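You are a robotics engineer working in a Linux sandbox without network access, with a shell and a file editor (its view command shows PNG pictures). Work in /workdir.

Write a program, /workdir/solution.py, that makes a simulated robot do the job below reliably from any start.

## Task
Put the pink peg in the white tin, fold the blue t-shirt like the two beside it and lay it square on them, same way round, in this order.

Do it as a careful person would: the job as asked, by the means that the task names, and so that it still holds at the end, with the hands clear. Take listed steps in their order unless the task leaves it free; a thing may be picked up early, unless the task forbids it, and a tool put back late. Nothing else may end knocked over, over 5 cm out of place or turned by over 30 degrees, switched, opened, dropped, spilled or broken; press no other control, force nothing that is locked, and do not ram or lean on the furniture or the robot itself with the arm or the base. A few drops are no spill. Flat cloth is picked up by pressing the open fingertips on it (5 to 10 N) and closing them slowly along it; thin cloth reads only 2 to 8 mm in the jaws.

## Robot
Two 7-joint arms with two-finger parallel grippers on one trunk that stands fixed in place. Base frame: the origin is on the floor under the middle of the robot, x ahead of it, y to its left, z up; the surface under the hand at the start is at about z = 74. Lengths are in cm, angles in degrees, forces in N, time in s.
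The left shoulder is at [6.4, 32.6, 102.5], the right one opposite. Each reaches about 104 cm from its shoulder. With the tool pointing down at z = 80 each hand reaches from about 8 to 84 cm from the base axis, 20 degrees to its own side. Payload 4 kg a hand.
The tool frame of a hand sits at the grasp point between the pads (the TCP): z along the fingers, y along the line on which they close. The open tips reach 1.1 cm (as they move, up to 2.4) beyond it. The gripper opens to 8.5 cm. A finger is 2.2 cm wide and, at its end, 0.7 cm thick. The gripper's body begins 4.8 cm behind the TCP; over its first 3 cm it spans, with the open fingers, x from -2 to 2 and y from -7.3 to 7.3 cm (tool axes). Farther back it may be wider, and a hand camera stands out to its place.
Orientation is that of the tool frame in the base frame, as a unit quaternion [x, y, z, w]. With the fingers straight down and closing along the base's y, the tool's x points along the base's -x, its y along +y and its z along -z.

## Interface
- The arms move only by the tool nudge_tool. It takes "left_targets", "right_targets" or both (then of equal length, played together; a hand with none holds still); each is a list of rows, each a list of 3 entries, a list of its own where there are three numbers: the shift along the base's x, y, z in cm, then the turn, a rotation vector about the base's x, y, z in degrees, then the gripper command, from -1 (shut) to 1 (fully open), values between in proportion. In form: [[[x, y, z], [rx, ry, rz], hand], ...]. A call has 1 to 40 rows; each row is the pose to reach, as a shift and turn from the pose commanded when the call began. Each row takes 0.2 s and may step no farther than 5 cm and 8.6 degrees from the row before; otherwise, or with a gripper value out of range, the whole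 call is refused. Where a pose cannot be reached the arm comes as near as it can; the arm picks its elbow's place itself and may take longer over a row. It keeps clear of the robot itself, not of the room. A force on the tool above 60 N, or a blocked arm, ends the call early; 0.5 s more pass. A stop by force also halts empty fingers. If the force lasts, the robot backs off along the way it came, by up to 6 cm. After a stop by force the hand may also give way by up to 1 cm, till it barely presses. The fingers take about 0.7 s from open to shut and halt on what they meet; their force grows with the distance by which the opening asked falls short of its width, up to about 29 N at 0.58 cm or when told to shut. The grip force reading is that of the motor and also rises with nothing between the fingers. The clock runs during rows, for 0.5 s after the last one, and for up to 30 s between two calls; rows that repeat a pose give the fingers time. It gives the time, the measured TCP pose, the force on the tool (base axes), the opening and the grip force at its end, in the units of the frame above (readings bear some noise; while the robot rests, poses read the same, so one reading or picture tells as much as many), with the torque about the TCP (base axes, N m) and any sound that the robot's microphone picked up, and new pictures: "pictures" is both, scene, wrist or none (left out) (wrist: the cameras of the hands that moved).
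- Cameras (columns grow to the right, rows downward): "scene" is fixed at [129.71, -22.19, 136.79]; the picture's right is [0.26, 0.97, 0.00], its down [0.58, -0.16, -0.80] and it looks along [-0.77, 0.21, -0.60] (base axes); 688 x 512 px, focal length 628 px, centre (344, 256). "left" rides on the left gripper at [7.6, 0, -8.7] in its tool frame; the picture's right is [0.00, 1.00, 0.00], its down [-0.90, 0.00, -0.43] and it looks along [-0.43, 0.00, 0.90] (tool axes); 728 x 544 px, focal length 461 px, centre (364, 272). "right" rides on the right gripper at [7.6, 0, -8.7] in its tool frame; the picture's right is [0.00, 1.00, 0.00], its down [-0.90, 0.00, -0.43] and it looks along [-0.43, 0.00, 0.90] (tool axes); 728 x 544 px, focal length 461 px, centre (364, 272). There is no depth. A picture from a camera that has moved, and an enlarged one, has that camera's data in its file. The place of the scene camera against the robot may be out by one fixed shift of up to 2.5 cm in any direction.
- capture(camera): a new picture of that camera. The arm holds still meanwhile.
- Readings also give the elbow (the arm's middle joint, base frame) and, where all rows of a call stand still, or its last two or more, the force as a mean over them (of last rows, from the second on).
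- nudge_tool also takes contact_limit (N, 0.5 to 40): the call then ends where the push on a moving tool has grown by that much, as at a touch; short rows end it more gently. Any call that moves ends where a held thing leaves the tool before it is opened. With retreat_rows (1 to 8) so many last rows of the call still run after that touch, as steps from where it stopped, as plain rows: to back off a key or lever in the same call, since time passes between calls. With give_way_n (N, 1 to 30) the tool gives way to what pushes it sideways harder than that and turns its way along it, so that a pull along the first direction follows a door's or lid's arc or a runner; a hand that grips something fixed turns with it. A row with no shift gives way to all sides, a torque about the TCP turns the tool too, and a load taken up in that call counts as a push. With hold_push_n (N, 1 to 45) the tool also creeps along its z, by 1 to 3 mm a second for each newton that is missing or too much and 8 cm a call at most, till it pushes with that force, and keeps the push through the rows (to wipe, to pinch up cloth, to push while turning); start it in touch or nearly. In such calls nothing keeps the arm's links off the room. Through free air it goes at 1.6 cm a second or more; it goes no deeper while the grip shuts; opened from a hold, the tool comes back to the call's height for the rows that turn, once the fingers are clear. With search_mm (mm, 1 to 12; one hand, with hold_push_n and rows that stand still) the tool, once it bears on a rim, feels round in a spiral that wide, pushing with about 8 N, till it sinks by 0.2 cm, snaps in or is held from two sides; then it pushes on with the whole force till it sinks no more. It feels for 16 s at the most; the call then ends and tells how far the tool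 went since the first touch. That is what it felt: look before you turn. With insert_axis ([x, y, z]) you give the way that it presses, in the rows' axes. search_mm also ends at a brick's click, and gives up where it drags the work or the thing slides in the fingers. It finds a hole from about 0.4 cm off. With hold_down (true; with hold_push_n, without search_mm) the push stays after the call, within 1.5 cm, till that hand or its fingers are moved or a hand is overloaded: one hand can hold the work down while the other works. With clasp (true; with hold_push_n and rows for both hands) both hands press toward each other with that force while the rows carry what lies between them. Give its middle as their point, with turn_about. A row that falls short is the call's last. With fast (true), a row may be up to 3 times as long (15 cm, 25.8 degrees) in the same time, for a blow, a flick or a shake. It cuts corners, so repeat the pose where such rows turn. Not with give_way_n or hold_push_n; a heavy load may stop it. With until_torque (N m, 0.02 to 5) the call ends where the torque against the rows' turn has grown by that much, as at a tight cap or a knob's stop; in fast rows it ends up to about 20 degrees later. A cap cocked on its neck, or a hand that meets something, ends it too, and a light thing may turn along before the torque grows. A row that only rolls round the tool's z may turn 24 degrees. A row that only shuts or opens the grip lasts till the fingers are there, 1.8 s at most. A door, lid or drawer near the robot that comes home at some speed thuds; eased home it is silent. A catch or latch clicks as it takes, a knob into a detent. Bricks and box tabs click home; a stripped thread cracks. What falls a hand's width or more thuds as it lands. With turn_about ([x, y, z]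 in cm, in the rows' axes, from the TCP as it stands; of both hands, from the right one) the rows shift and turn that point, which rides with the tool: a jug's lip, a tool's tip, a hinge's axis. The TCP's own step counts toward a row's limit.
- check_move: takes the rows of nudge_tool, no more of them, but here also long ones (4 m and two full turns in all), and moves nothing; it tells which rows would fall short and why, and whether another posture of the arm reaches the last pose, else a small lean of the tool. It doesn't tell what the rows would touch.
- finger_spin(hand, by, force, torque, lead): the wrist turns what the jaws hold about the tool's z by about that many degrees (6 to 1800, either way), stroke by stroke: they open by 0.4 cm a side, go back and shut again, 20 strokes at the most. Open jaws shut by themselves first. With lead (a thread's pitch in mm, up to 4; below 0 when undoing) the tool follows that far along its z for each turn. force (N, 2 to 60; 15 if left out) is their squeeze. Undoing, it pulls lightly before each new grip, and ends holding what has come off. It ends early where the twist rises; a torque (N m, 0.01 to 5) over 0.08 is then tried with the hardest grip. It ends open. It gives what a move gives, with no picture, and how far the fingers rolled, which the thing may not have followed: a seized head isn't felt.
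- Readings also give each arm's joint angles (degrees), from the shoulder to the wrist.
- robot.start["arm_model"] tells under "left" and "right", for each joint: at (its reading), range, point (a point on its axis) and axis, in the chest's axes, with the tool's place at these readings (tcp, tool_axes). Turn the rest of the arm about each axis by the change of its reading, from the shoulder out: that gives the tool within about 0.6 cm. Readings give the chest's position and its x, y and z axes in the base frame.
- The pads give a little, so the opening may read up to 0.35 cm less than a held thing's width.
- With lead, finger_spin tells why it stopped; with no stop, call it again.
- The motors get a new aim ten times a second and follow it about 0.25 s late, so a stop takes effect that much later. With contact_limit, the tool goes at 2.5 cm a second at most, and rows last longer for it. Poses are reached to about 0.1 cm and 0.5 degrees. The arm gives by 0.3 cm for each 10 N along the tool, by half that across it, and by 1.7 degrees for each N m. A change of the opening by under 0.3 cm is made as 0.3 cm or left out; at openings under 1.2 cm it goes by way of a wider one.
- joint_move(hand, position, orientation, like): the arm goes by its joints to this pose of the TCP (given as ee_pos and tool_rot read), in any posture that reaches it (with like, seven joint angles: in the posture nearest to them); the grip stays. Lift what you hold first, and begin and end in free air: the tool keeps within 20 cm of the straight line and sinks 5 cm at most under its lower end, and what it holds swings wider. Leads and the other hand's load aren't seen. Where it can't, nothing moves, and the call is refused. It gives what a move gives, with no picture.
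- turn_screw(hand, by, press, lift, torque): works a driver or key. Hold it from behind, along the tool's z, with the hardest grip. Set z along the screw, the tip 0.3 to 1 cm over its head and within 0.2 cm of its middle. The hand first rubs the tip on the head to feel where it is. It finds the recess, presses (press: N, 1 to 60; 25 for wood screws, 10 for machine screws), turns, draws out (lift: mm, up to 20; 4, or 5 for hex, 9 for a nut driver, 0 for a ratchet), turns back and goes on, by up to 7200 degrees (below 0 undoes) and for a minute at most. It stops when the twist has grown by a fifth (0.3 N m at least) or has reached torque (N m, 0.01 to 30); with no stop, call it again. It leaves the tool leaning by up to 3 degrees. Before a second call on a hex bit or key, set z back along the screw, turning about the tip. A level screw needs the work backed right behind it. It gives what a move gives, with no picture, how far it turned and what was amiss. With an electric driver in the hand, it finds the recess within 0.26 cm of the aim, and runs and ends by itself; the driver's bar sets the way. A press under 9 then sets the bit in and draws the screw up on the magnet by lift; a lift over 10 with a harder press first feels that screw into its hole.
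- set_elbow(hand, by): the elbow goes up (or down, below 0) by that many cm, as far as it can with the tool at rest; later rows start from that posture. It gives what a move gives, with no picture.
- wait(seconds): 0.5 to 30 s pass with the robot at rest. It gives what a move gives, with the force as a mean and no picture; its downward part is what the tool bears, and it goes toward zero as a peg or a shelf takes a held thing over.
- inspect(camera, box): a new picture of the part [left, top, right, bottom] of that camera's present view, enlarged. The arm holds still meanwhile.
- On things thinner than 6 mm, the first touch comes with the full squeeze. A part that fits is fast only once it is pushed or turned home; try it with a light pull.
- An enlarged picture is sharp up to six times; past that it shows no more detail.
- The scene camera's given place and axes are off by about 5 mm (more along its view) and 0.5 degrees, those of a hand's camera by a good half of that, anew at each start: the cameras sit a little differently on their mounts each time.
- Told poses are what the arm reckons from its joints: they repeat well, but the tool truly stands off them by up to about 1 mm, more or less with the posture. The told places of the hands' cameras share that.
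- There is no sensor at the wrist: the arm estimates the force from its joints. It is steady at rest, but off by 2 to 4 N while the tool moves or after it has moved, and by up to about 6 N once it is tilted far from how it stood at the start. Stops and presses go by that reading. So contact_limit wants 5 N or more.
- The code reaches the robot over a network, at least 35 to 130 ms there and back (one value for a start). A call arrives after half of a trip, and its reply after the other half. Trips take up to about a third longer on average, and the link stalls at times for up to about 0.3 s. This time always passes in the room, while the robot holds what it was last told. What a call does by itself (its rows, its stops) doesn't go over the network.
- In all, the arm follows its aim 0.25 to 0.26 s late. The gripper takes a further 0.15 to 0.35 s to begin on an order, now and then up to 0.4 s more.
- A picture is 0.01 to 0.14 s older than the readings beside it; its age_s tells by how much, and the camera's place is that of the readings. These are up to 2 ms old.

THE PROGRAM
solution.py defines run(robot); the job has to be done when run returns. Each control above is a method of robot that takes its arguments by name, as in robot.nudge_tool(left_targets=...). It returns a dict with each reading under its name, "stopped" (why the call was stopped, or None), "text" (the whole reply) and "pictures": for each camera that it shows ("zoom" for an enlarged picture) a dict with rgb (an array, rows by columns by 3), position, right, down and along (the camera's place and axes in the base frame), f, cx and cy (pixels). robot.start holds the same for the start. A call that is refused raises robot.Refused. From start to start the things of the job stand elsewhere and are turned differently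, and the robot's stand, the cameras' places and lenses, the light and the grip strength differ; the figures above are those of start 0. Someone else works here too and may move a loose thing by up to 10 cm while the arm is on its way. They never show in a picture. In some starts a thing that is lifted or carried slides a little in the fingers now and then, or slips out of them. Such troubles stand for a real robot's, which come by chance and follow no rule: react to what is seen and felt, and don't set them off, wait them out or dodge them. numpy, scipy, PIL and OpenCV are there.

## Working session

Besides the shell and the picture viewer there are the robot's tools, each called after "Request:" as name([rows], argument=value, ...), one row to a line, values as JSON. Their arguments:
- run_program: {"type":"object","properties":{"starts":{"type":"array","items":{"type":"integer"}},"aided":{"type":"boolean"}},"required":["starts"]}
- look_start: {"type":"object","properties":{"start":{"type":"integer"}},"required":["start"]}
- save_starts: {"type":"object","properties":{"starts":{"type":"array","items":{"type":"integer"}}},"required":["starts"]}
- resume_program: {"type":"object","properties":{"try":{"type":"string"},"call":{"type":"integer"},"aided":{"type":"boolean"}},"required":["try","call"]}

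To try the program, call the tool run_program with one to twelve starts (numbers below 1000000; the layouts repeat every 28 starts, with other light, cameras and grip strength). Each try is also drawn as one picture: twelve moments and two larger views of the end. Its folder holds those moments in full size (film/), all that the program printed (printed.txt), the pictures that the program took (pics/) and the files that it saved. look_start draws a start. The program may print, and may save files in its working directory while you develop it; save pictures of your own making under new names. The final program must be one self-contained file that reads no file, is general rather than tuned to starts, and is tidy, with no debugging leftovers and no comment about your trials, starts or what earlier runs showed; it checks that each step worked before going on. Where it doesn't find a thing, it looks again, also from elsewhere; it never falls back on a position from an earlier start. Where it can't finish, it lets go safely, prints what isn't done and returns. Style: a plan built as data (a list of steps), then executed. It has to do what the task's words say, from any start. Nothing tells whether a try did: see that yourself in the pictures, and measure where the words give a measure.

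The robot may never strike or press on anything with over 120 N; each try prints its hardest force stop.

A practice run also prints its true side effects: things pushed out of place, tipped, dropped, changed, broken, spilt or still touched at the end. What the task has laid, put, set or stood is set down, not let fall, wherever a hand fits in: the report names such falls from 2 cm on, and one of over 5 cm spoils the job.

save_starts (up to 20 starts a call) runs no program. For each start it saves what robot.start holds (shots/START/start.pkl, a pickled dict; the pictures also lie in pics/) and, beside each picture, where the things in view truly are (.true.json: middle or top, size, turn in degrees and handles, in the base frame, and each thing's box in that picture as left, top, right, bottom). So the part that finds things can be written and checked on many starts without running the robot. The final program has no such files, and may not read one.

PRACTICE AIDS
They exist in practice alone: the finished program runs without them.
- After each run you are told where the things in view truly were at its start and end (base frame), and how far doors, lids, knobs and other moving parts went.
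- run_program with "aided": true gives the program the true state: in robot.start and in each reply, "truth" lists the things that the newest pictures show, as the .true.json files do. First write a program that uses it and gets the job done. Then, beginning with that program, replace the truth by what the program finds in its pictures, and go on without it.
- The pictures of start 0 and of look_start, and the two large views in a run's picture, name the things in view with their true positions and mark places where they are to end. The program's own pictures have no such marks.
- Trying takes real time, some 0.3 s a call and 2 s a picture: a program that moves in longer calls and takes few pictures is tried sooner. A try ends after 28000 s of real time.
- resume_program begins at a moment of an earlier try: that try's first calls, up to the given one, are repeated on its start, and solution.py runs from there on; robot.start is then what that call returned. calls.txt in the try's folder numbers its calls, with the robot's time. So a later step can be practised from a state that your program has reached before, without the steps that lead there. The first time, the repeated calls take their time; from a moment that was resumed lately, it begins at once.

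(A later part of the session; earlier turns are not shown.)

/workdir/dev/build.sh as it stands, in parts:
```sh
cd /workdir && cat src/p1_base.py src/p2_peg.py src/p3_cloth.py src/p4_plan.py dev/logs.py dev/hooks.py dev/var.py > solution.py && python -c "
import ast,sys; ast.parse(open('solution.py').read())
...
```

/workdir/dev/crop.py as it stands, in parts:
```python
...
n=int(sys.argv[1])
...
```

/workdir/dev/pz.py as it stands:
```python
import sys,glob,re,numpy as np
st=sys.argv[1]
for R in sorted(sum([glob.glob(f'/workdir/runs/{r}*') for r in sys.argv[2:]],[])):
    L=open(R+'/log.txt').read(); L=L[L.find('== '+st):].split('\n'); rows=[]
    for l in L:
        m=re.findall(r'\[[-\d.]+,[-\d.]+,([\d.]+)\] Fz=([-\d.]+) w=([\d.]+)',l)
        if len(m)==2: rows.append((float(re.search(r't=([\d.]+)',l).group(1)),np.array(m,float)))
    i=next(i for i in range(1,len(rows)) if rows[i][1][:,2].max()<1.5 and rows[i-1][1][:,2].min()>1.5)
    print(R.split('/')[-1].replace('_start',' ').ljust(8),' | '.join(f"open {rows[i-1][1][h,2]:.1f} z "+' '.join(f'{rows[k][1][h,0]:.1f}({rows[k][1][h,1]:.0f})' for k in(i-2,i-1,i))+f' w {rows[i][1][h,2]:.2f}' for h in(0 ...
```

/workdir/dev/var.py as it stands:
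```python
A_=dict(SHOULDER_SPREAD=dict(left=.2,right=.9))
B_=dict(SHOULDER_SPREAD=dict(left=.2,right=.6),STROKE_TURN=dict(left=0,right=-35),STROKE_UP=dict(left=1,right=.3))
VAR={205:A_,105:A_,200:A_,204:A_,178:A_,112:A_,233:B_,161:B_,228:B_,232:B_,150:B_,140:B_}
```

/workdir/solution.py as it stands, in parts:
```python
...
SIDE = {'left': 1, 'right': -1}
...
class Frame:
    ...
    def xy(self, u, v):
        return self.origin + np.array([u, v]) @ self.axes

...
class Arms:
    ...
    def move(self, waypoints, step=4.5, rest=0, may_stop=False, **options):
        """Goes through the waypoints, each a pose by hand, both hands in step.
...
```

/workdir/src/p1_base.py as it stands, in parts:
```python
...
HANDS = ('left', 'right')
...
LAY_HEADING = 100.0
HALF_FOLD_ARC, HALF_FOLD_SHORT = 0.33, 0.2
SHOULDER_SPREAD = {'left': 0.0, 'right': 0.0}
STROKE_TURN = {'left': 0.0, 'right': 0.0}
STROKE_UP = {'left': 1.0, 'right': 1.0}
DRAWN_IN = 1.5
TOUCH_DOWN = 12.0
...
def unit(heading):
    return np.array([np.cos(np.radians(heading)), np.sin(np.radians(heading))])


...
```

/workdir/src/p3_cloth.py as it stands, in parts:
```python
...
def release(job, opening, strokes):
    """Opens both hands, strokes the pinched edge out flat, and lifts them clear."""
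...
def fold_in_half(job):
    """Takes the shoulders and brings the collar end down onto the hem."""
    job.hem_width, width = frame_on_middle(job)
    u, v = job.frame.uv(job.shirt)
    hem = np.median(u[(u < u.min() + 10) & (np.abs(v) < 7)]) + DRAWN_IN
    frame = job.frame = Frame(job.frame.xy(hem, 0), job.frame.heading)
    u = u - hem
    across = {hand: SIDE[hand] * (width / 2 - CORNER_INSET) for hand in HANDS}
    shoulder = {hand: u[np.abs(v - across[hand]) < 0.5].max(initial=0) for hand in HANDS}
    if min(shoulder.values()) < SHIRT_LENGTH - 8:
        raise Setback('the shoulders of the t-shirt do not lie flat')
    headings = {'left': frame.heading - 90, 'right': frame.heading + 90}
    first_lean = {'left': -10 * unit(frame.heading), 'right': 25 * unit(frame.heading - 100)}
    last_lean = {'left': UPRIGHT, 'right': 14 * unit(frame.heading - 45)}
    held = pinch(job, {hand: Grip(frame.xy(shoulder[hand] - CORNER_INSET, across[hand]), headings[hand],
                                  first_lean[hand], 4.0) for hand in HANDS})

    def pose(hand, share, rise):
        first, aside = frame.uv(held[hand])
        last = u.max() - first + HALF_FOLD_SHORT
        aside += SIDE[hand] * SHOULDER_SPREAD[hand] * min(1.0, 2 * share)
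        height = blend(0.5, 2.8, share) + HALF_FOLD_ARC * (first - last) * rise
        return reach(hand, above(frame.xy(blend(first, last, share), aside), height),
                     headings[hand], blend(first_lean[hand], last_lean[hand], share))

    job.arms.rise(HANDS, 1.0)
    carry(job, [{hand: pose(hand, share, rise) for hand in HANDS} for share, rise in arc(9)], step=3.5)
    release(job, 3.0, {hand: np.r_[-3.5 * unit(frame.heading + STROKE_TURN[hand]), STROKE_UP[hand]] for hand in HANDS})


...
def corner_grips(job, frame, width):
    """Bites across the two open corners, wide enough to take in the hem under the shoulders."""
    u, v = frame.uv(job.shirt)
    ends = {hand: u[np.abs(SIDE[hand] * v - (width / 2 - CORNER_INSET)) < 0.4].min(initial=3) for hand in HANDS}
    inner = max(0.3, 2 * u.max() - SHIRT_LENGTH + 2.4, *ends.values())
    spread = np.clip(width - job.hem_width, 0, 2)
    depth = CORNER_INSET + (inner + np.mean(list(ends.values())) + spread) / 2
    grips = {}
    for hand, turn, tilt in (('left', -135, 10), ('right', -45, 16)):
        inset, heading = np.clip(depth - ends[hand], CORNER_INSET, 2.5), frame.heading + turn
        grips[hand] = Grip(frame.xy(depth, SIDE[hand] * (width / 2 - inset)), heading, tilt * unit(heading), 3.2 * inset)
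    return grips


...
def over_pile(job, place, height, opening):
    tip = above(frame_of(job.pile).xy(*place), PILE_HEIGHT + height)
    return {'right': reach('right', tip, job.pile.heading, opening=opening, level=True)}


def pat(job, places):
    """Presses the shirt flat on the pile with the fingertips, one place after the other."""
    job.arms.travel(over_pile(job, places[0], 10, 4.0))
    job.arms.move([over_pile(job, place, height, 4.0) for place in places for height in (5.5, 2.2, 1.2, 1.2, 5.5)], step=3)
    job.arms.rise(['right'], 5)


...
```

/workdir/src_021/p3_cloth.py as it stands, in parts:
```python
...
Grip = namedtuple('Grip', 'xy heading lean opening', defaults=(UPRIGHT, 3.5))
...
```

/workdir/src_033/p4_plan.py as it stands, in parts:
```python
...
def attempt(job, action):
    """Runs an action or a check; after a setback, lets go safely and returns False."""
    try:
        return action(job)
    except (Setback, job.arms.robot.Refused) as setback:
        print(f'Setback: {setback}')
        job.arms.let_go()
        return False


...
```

View /workdir/view/c.png

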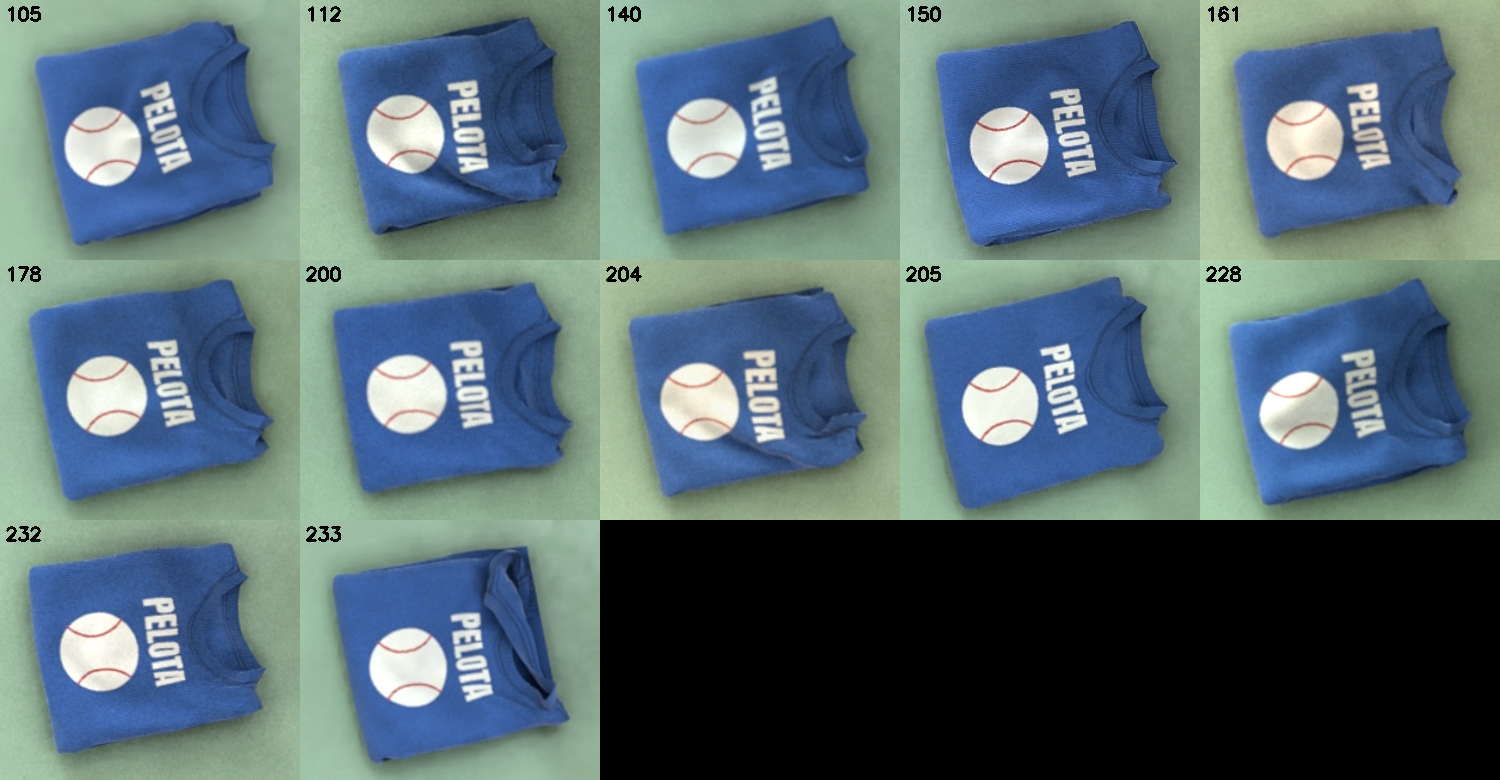

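View /workdir/view/a.png

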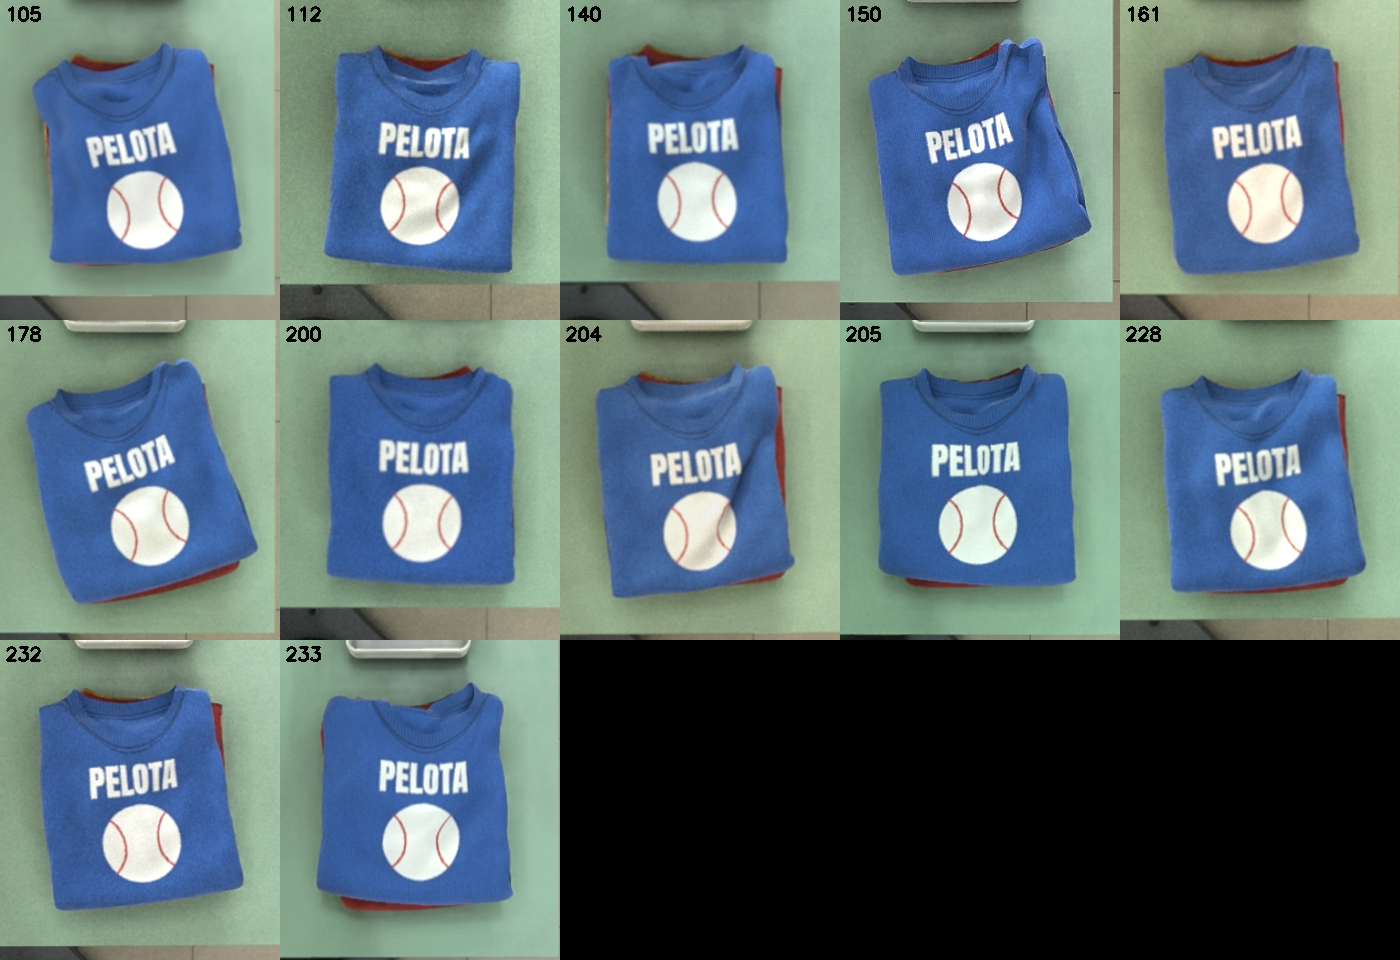

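```bash
cd /workdir && grep -A16 '== c3' runs/035_start233/log.txt | sed 's/j=\[[^]]*\]//g' | cut -c1-200; python dev/pz.py c3 035; RES=.06 python dev/st.py 035 23 233
```

```text
== c3 fold_in_half
86 jm t=171.5 |l [52.0,30.0,112.0] Fz=-1.2 w=8.52  |r [47.3,-33.9,102.2] Fz=-0.4 w=3.04   
87 jm t=173.1 |l [52.0,30.0,112.0] Fz=-1.1 w=8.52  |r [52.0,-30.0,112.0] Fz=-0.6 w=3.04   
88 mv t=179.5 |l [54.7,35.8,85.7] Fz=-0.2 w=4.12  |r [39.2,33.2,85.7] Fz=-0.7 w=3.92   
89 shot 089_c3_left.pkl
90 shot 090_c3_right.pkl
91 mv t=181.3 |l [54.7,35.8,77.0] Fz=0.3 w=4.12  |r [39.1,33.3,77.2] Fz=-1.7 w=3.92   
92 mv t=184.1 |l [54.8,35.8,76.6] Fz=5.8 w=4.16  |r [39.5,33.4,76.7] Fz=6.5 w=3.96   
93 mv t=185.8 |l [55.0,35.5,76.7] Fz=7.5 w=0.2  |r [39.8,33.4,76.9] Fz=7.6 w=0.32   
94 mv t=186.6 |l [54.7,35.7,77.3] Fz=-0.8 w=0.2  |r [39.6,33.3,77.3] Fz=-1.8 w=0.32   
95 mv t=190.9 |l [62.2,0.7,79.1] Fz=1.9 w=0.2  |r [46.3,-3.8,79.0] Fz=2.0 w=0.32   
96 mv t=192.2 |l [62.2,0.7,79.1] Fz=-0.5 w=3.0  |r [46.2,-3.8,79.0] Fz=0.0 w=3.0   
97 mv t=193.9 |l [63.0,-2.7,82.6] Fz=-1.0 w=3.0  |r [44.8,-7.0,81.8] Fz=0.0 w=3.0   
98 mv t=194.9 |l [62.9,-2.8,89.6] Fz=-1.7 w=3.0  |r [44.8,-7.0,88.8] Fz=-0.6 w=3.0   
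== k3 folded_in_half
99 mv t=201.6 |l [44.1,5.0,118.8] Fz=-2.1 w=8.32  |r [47.4,-34.0,102.2] Fz=-0.9 w=3.0   
100 shot 100_k3_left.pkl
035 105  open 4.0 z 77.1(2) 76.7(6) 76.8(8) w 0.43 | open 4.0 z 77.2(0) 76.6(6) 76.7(7) w 0.35 dt 3.6
035 112  open 4.1 z 77.0(0) 76.8(7) 76.7(7) w 0.32 | open 4.0 z 77.2(-0) 76.8(6) 77.0(7) w 0.44 dt 2.7
035 140  open 4.0 z 77.1(0) 76.8(7) 76.8(8) w 0.61 | open 4.0 z 77.1(1) 76.6(7) 76.8(8) w 0.40 dt 5.6
035 150  open 4.0 z 77.1(1) 76.8(8) 76.8(7) w 0.33 | open 4.0 z 77.2(3) 76.7(6) 76.8(8) w 0.35 dt 1.4
035 161  open 3.9 z 77.0(1) 76.8(7) 76.8(6) w 0.40 | open 4.0 z 77.2(2) 76.7(6) 77.0(9) w 0.32 dt 2.6
035 178  open 4.0 z 77.1(-0) 76.6(9) 76.7(7) w 0.43 | open 4.0 z 77.2(-0) 76.6(6) 76.7(6) w 0.35 dt 4.4
035 200  open 4.1 z 77.1(0) 76.7(7) 76.8(8) w 0.36 | open 3.9 z 77.2(1) 76.6(7) 76.9(7) w 0.32 dt 2.0
035 204  open 4.0 z 77.0(0) 76.8(7) 76.8(7) w 0.45 | open 3.9 z 77.1(3) 76.7(8) 77.0(9) w 0.47 dt 2.5
035 205  open 4.0 z 77.0(-0) 76.5(4) 76.6(9) w 0.60 | open 4.0 z 77.2(2) 76.6(6) 76.8(9) w 0.43 dt 5.5
035 228  open 4.0 z 77.0(1) 76.6(7) 76.6(8) w 0.64 | open 4.0 z 77.2(1) 76.7(7) 76.9(8) w 0.40 dt 5.6
035 232  open 4.0 z 77.0(1) 76.7(7) 76.7(10) w 0.71 | open 4.0 z 77.3(0) 76.6(7) 76.8(7) w 0.41 dt 1.8
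035 233  open 4.2 z 77.0(0) 76.6(6) 76.7(8) w 0.20 | open 4.0 z 77.2(-2) 76.7(6) 76.9(8) w 0.32 dt 1.7
```

View /workdir/view/a.png

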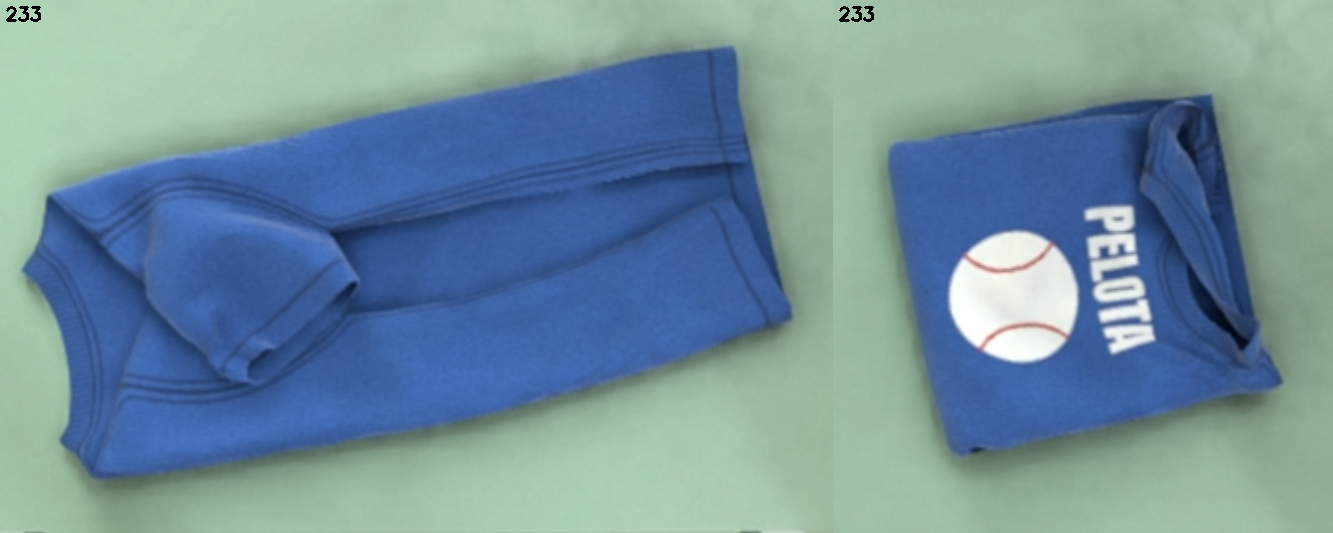

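```bash
cd /workdir && python - <<'E'
p='src/p3_cloth.py'; s=open(p).read()
s=s.replace("release(job, 3.0, {hand: np.r_[-3.5 * unit(frame.heading + STROKE_TURN[hand]), STROKE_UP[hand]] for hand in HANDS})",
"""release(job, 3.0, {'left': np.r_[-3.5 * unit(frame.heading), 1.0],
                       'right': np.r_[-3.5 * unit(frame.heading - 35), 0.3]})""")
s=s.replace('''"""Takes the shoulders and brings the collar end down onto the hem."""''','''"""Takes the shoulders and brings the collar end down onto the hem, drawing it taut on the way."""''')
open(p,'w').write(s)
p='src/p1_base.py'; s=open(p).read()
s=s.replace("SHOULDER_SPREAD = {'left': 0.0, 'right': 0.0}\nSTROKE_TURN = {'left': 0.0, 'right': 0.0}\nSTROKE_UP = {'left': 1.0, 'right': 1.0}\n","SHOULDER_SPREAD = {'left': 0.2, 'right': 0.6}\n")
s=s.replace("HALF_FOLD_ARC, HALF_FOLD_SHORT = 0.33, 0.2","HALF_FOLD_ARC, HALF_FOLD_SHORT = 0.33, 0.4")
open(p,'w').write(s)
E
echo 'VAR={}' > dev/var.py; sh dev/build.sh; cat dev/lift.py; python dev/lift.py -2 034 035
```

```text
ok
import sys,glob,pickle,re; sys.path.insert(0,'/workdir/dev'); sys.path.insert(0,'/workdir')
from lib0 import *
import solution as S
k=int(sys.argv[1]); ims=[]
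for R in sorted(sum([glob.glob(f'/workdir/runs/{r}*') for r in sys.argv[2:]],[])):
    fs=sorted(glob.glob(R+'/[01]*_c4_left.pkl'))
    if len(fs)<=abs(k)-(k<0): continue
    P=pickle.load(open(fs[k],'rb')); im=cv2.resize(P['rgb'][60:500,60:700],None,fx=.42,fy=.42,interpolation=cv2.INTER_AREA)
    cv2.putText(im,R.split('/')[-1].replace('_start',' '),(5,16),0,.5,(0,0,0),2); ims.append(im)
while len(ims)%6: ims.append(ims[0]*0)
cv2.imwrite('/workdir/view/b.png',np.vstack([np.hstack(ims[i:i+6]) for i in range(0,len(ims),6)])[...,::-1])
```

View /workdir/view/b.png

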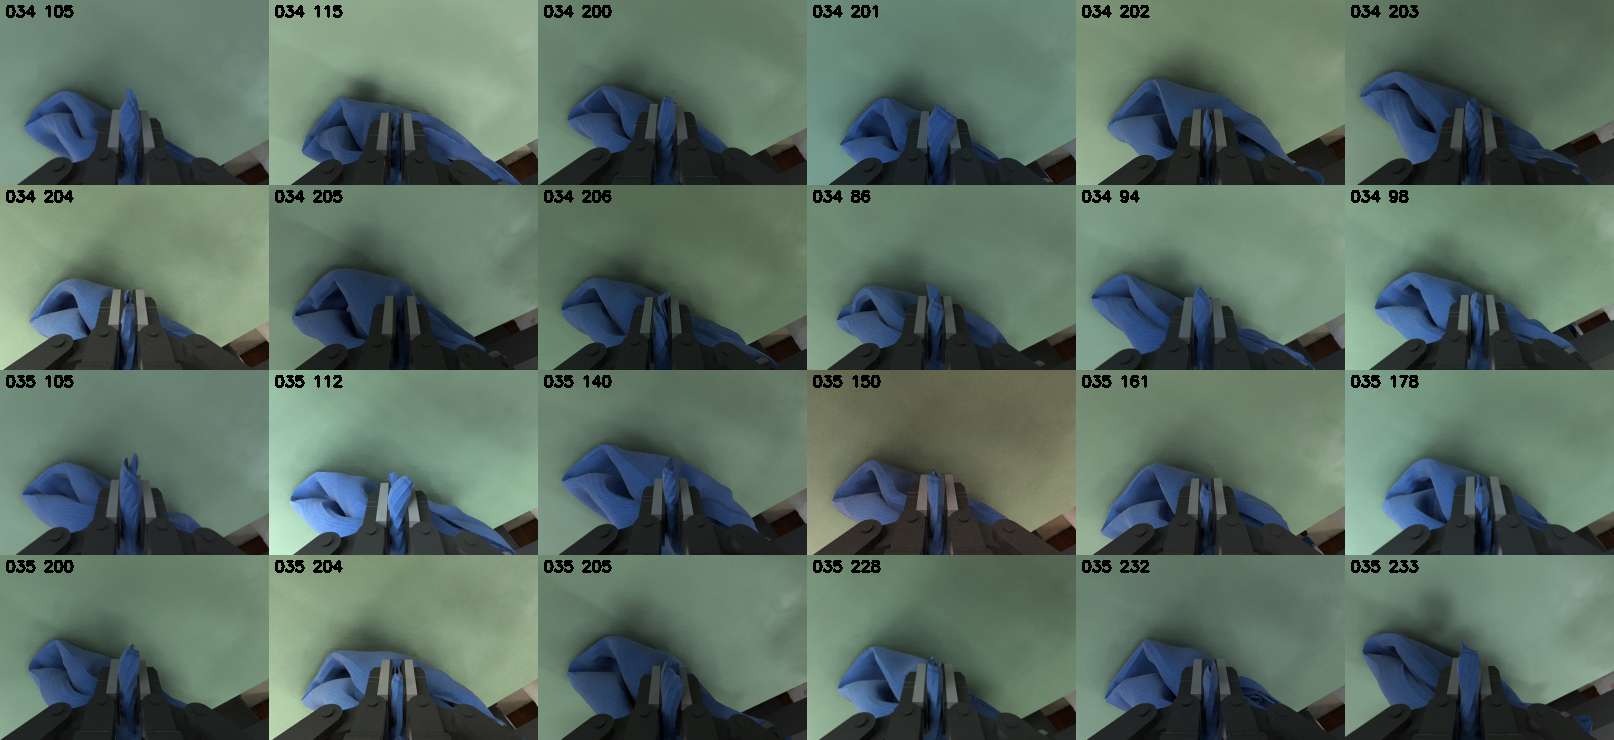

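```bash
cd /workdir && python - <<'E'
p='src/p4_plan.py'; s=open(p).read()
s=s.replace("except (Setback, job.arms.robot.Refused) as setback:","except (Setback, ValueError, job.arms.robot.Refused) as setback:")
open(p,'w').write(s)
E
cat > dev/final.sh <<'E'
cd /workdir && python - <<'P'
parts=[open(f'src/{n}.py').read().strip('\n') for n in('p1_base','p2_peg','p3_cloth','p4_plan')]
open('solution.py','w').write('\n\n\n'.join(parts)+'\n')
import ast,re,collections
src=open('solution.py').read(); t=ast.parse(src)
loads=collections.Counter([n.id for n in ast.walk(t) if isinstance(n,ast.Name) and isinstance(n.ctx,ast.Load)]+[n.attr for n in ast.walk(t) if isinstance(n,ast.Attribute) and isinstance(n.ctx,ast.Load)])
defs=[n.name for n in ast.walk(t) if isinstance(n,(ast.FunctionDef,ast.ClassDef))]+[n.id for n in ast.walk(t) if isinstance(n,ast.Name) and isinstance(n.ctx,ast.Store)]+[n.attr for n in ast.walk(t) if isinstance(n,ast.Attribute) and isinstance(n.ctx,ast.Store)]
print('unused:',sorted({d for d in defs if not loads[d]}))
for f in ast.walk(t):
    if isinstance(f,ast.FunctionDef):
        L={n.id for n in ast.walk(f) if isinstance(n,ast.Name) and isinstance(n.ctx,ast.Load)}
        u=[n.id for n in ast.walk(f) if isinstance(n,ast.Name) and isinstance(n.ctx,ast.Store) and n.id not in L and n.id!='_']+[a.arg for a in f.args.args if a.arg not in L and a.arg!='self']
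        if u: print(f.name,u)
print('long lines:',[i+1 for i,l in enumerate(src.split('\n')) if len(l)>120],'lines',src.count('\n'))
print('io:',re.findall(r'open\(|pickle|truth|imwrite|import os',src))
P
E
sh dev/final.sh; cp solution.py final_036.py; cat dev/crop.py
```

```text
unused: ['_', '__init__', 'run']
long lines: [889, 943] lines 1046
io: []
import sys,pickle,json; sys.path.insert(0,'/workdir/dev')
from lib0 import *
ims=[]
for f in sys.argv[2:]:
    if f.endswith('.pkl'): P=pickle.load(open(f,'rb'))
    else: P={'rgb':cv2.imread(f)[...,::-1].copy(),**{k:np.array(v) for k,v in json.load(open(f[:-3]+'json')).items()}}
    Z=float(__import__("os").environ.get("Z",79)); o=ortho(P,Z).astype(int); m=(o[...,2]>o[...,0]*1.5+5)&(o[...,2]>o[...,1]*1.2)
    m=cv2.morphologyEx(m.astype(np.uint8),cv2.MORPH_OPEN,np.ones((7,7))); r,c=np.nonzero(m)
    cx,cy=(round(30+(r.min()+r.max())/16),round(-50+(c.min()+c.max())/16))
    im=ortho(P,Z,x=(cx-15,cx+15),y=(cy-14,cy+14),res=.08); im=np.clip(im*(190/np.percentile(im,90)),0,255).astype(np.uint8)[::-1,::-1][:375,:350].copy()
    cv2.putText(im,f.split('start')[-1][:16],(5,20),0,.6,(0,0,0),2); ims.append(im)
n=int(sys.argv[1])
while len(ims)%n: ims.append(ims[0]*0)
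cv2.imwrite('/workdir/view/a.png',np.vstack([np.hstack(ims[i:i+n]) for i in range(0,len(ims),n)])[...,::-1])
```

```bash
cd /workdir && python - <<'E'
p='src/p3_cloth.py'; s=open(p).read()
s=s.replace("""        grips[hand] = Grip(frame.xy(depth, SIDE[hand] * (width / 2 - inset)), heading, tilt * unit(heading), 3.2 * inset)
""","""        xy = frame.xy(depth, SIDE[hand] * (width / 2 - inset))
        grips[hand] = Grip(xy, heading, tilt * unit(heading), 3.2 * inset)
""")
s=s.replace("""    job.arms.move([over_pile(job, place, height, 4.0) for place in places for height in (5.5, 2.2, 1.2, 1.2, 5.5)], step=3)
""","""    heights = (5.5, 2.2, 1.2, 1.2, 5.5)
    job.arms.move([over_pile(job, place, height, 4.0) for place in places for height in heights], step=3)
""")
open(p,'w').write(s)
E
sh dev/final.sh; cp solution.py final_036.py; python -c "import solution"; md5sum solution.py
```

```text
unused: ['_', '__init__', 'run']
long lines: [] lines 1048
io: []
a1d0c5a2df29b308e0ed77be618c6dc0  solution.py
```

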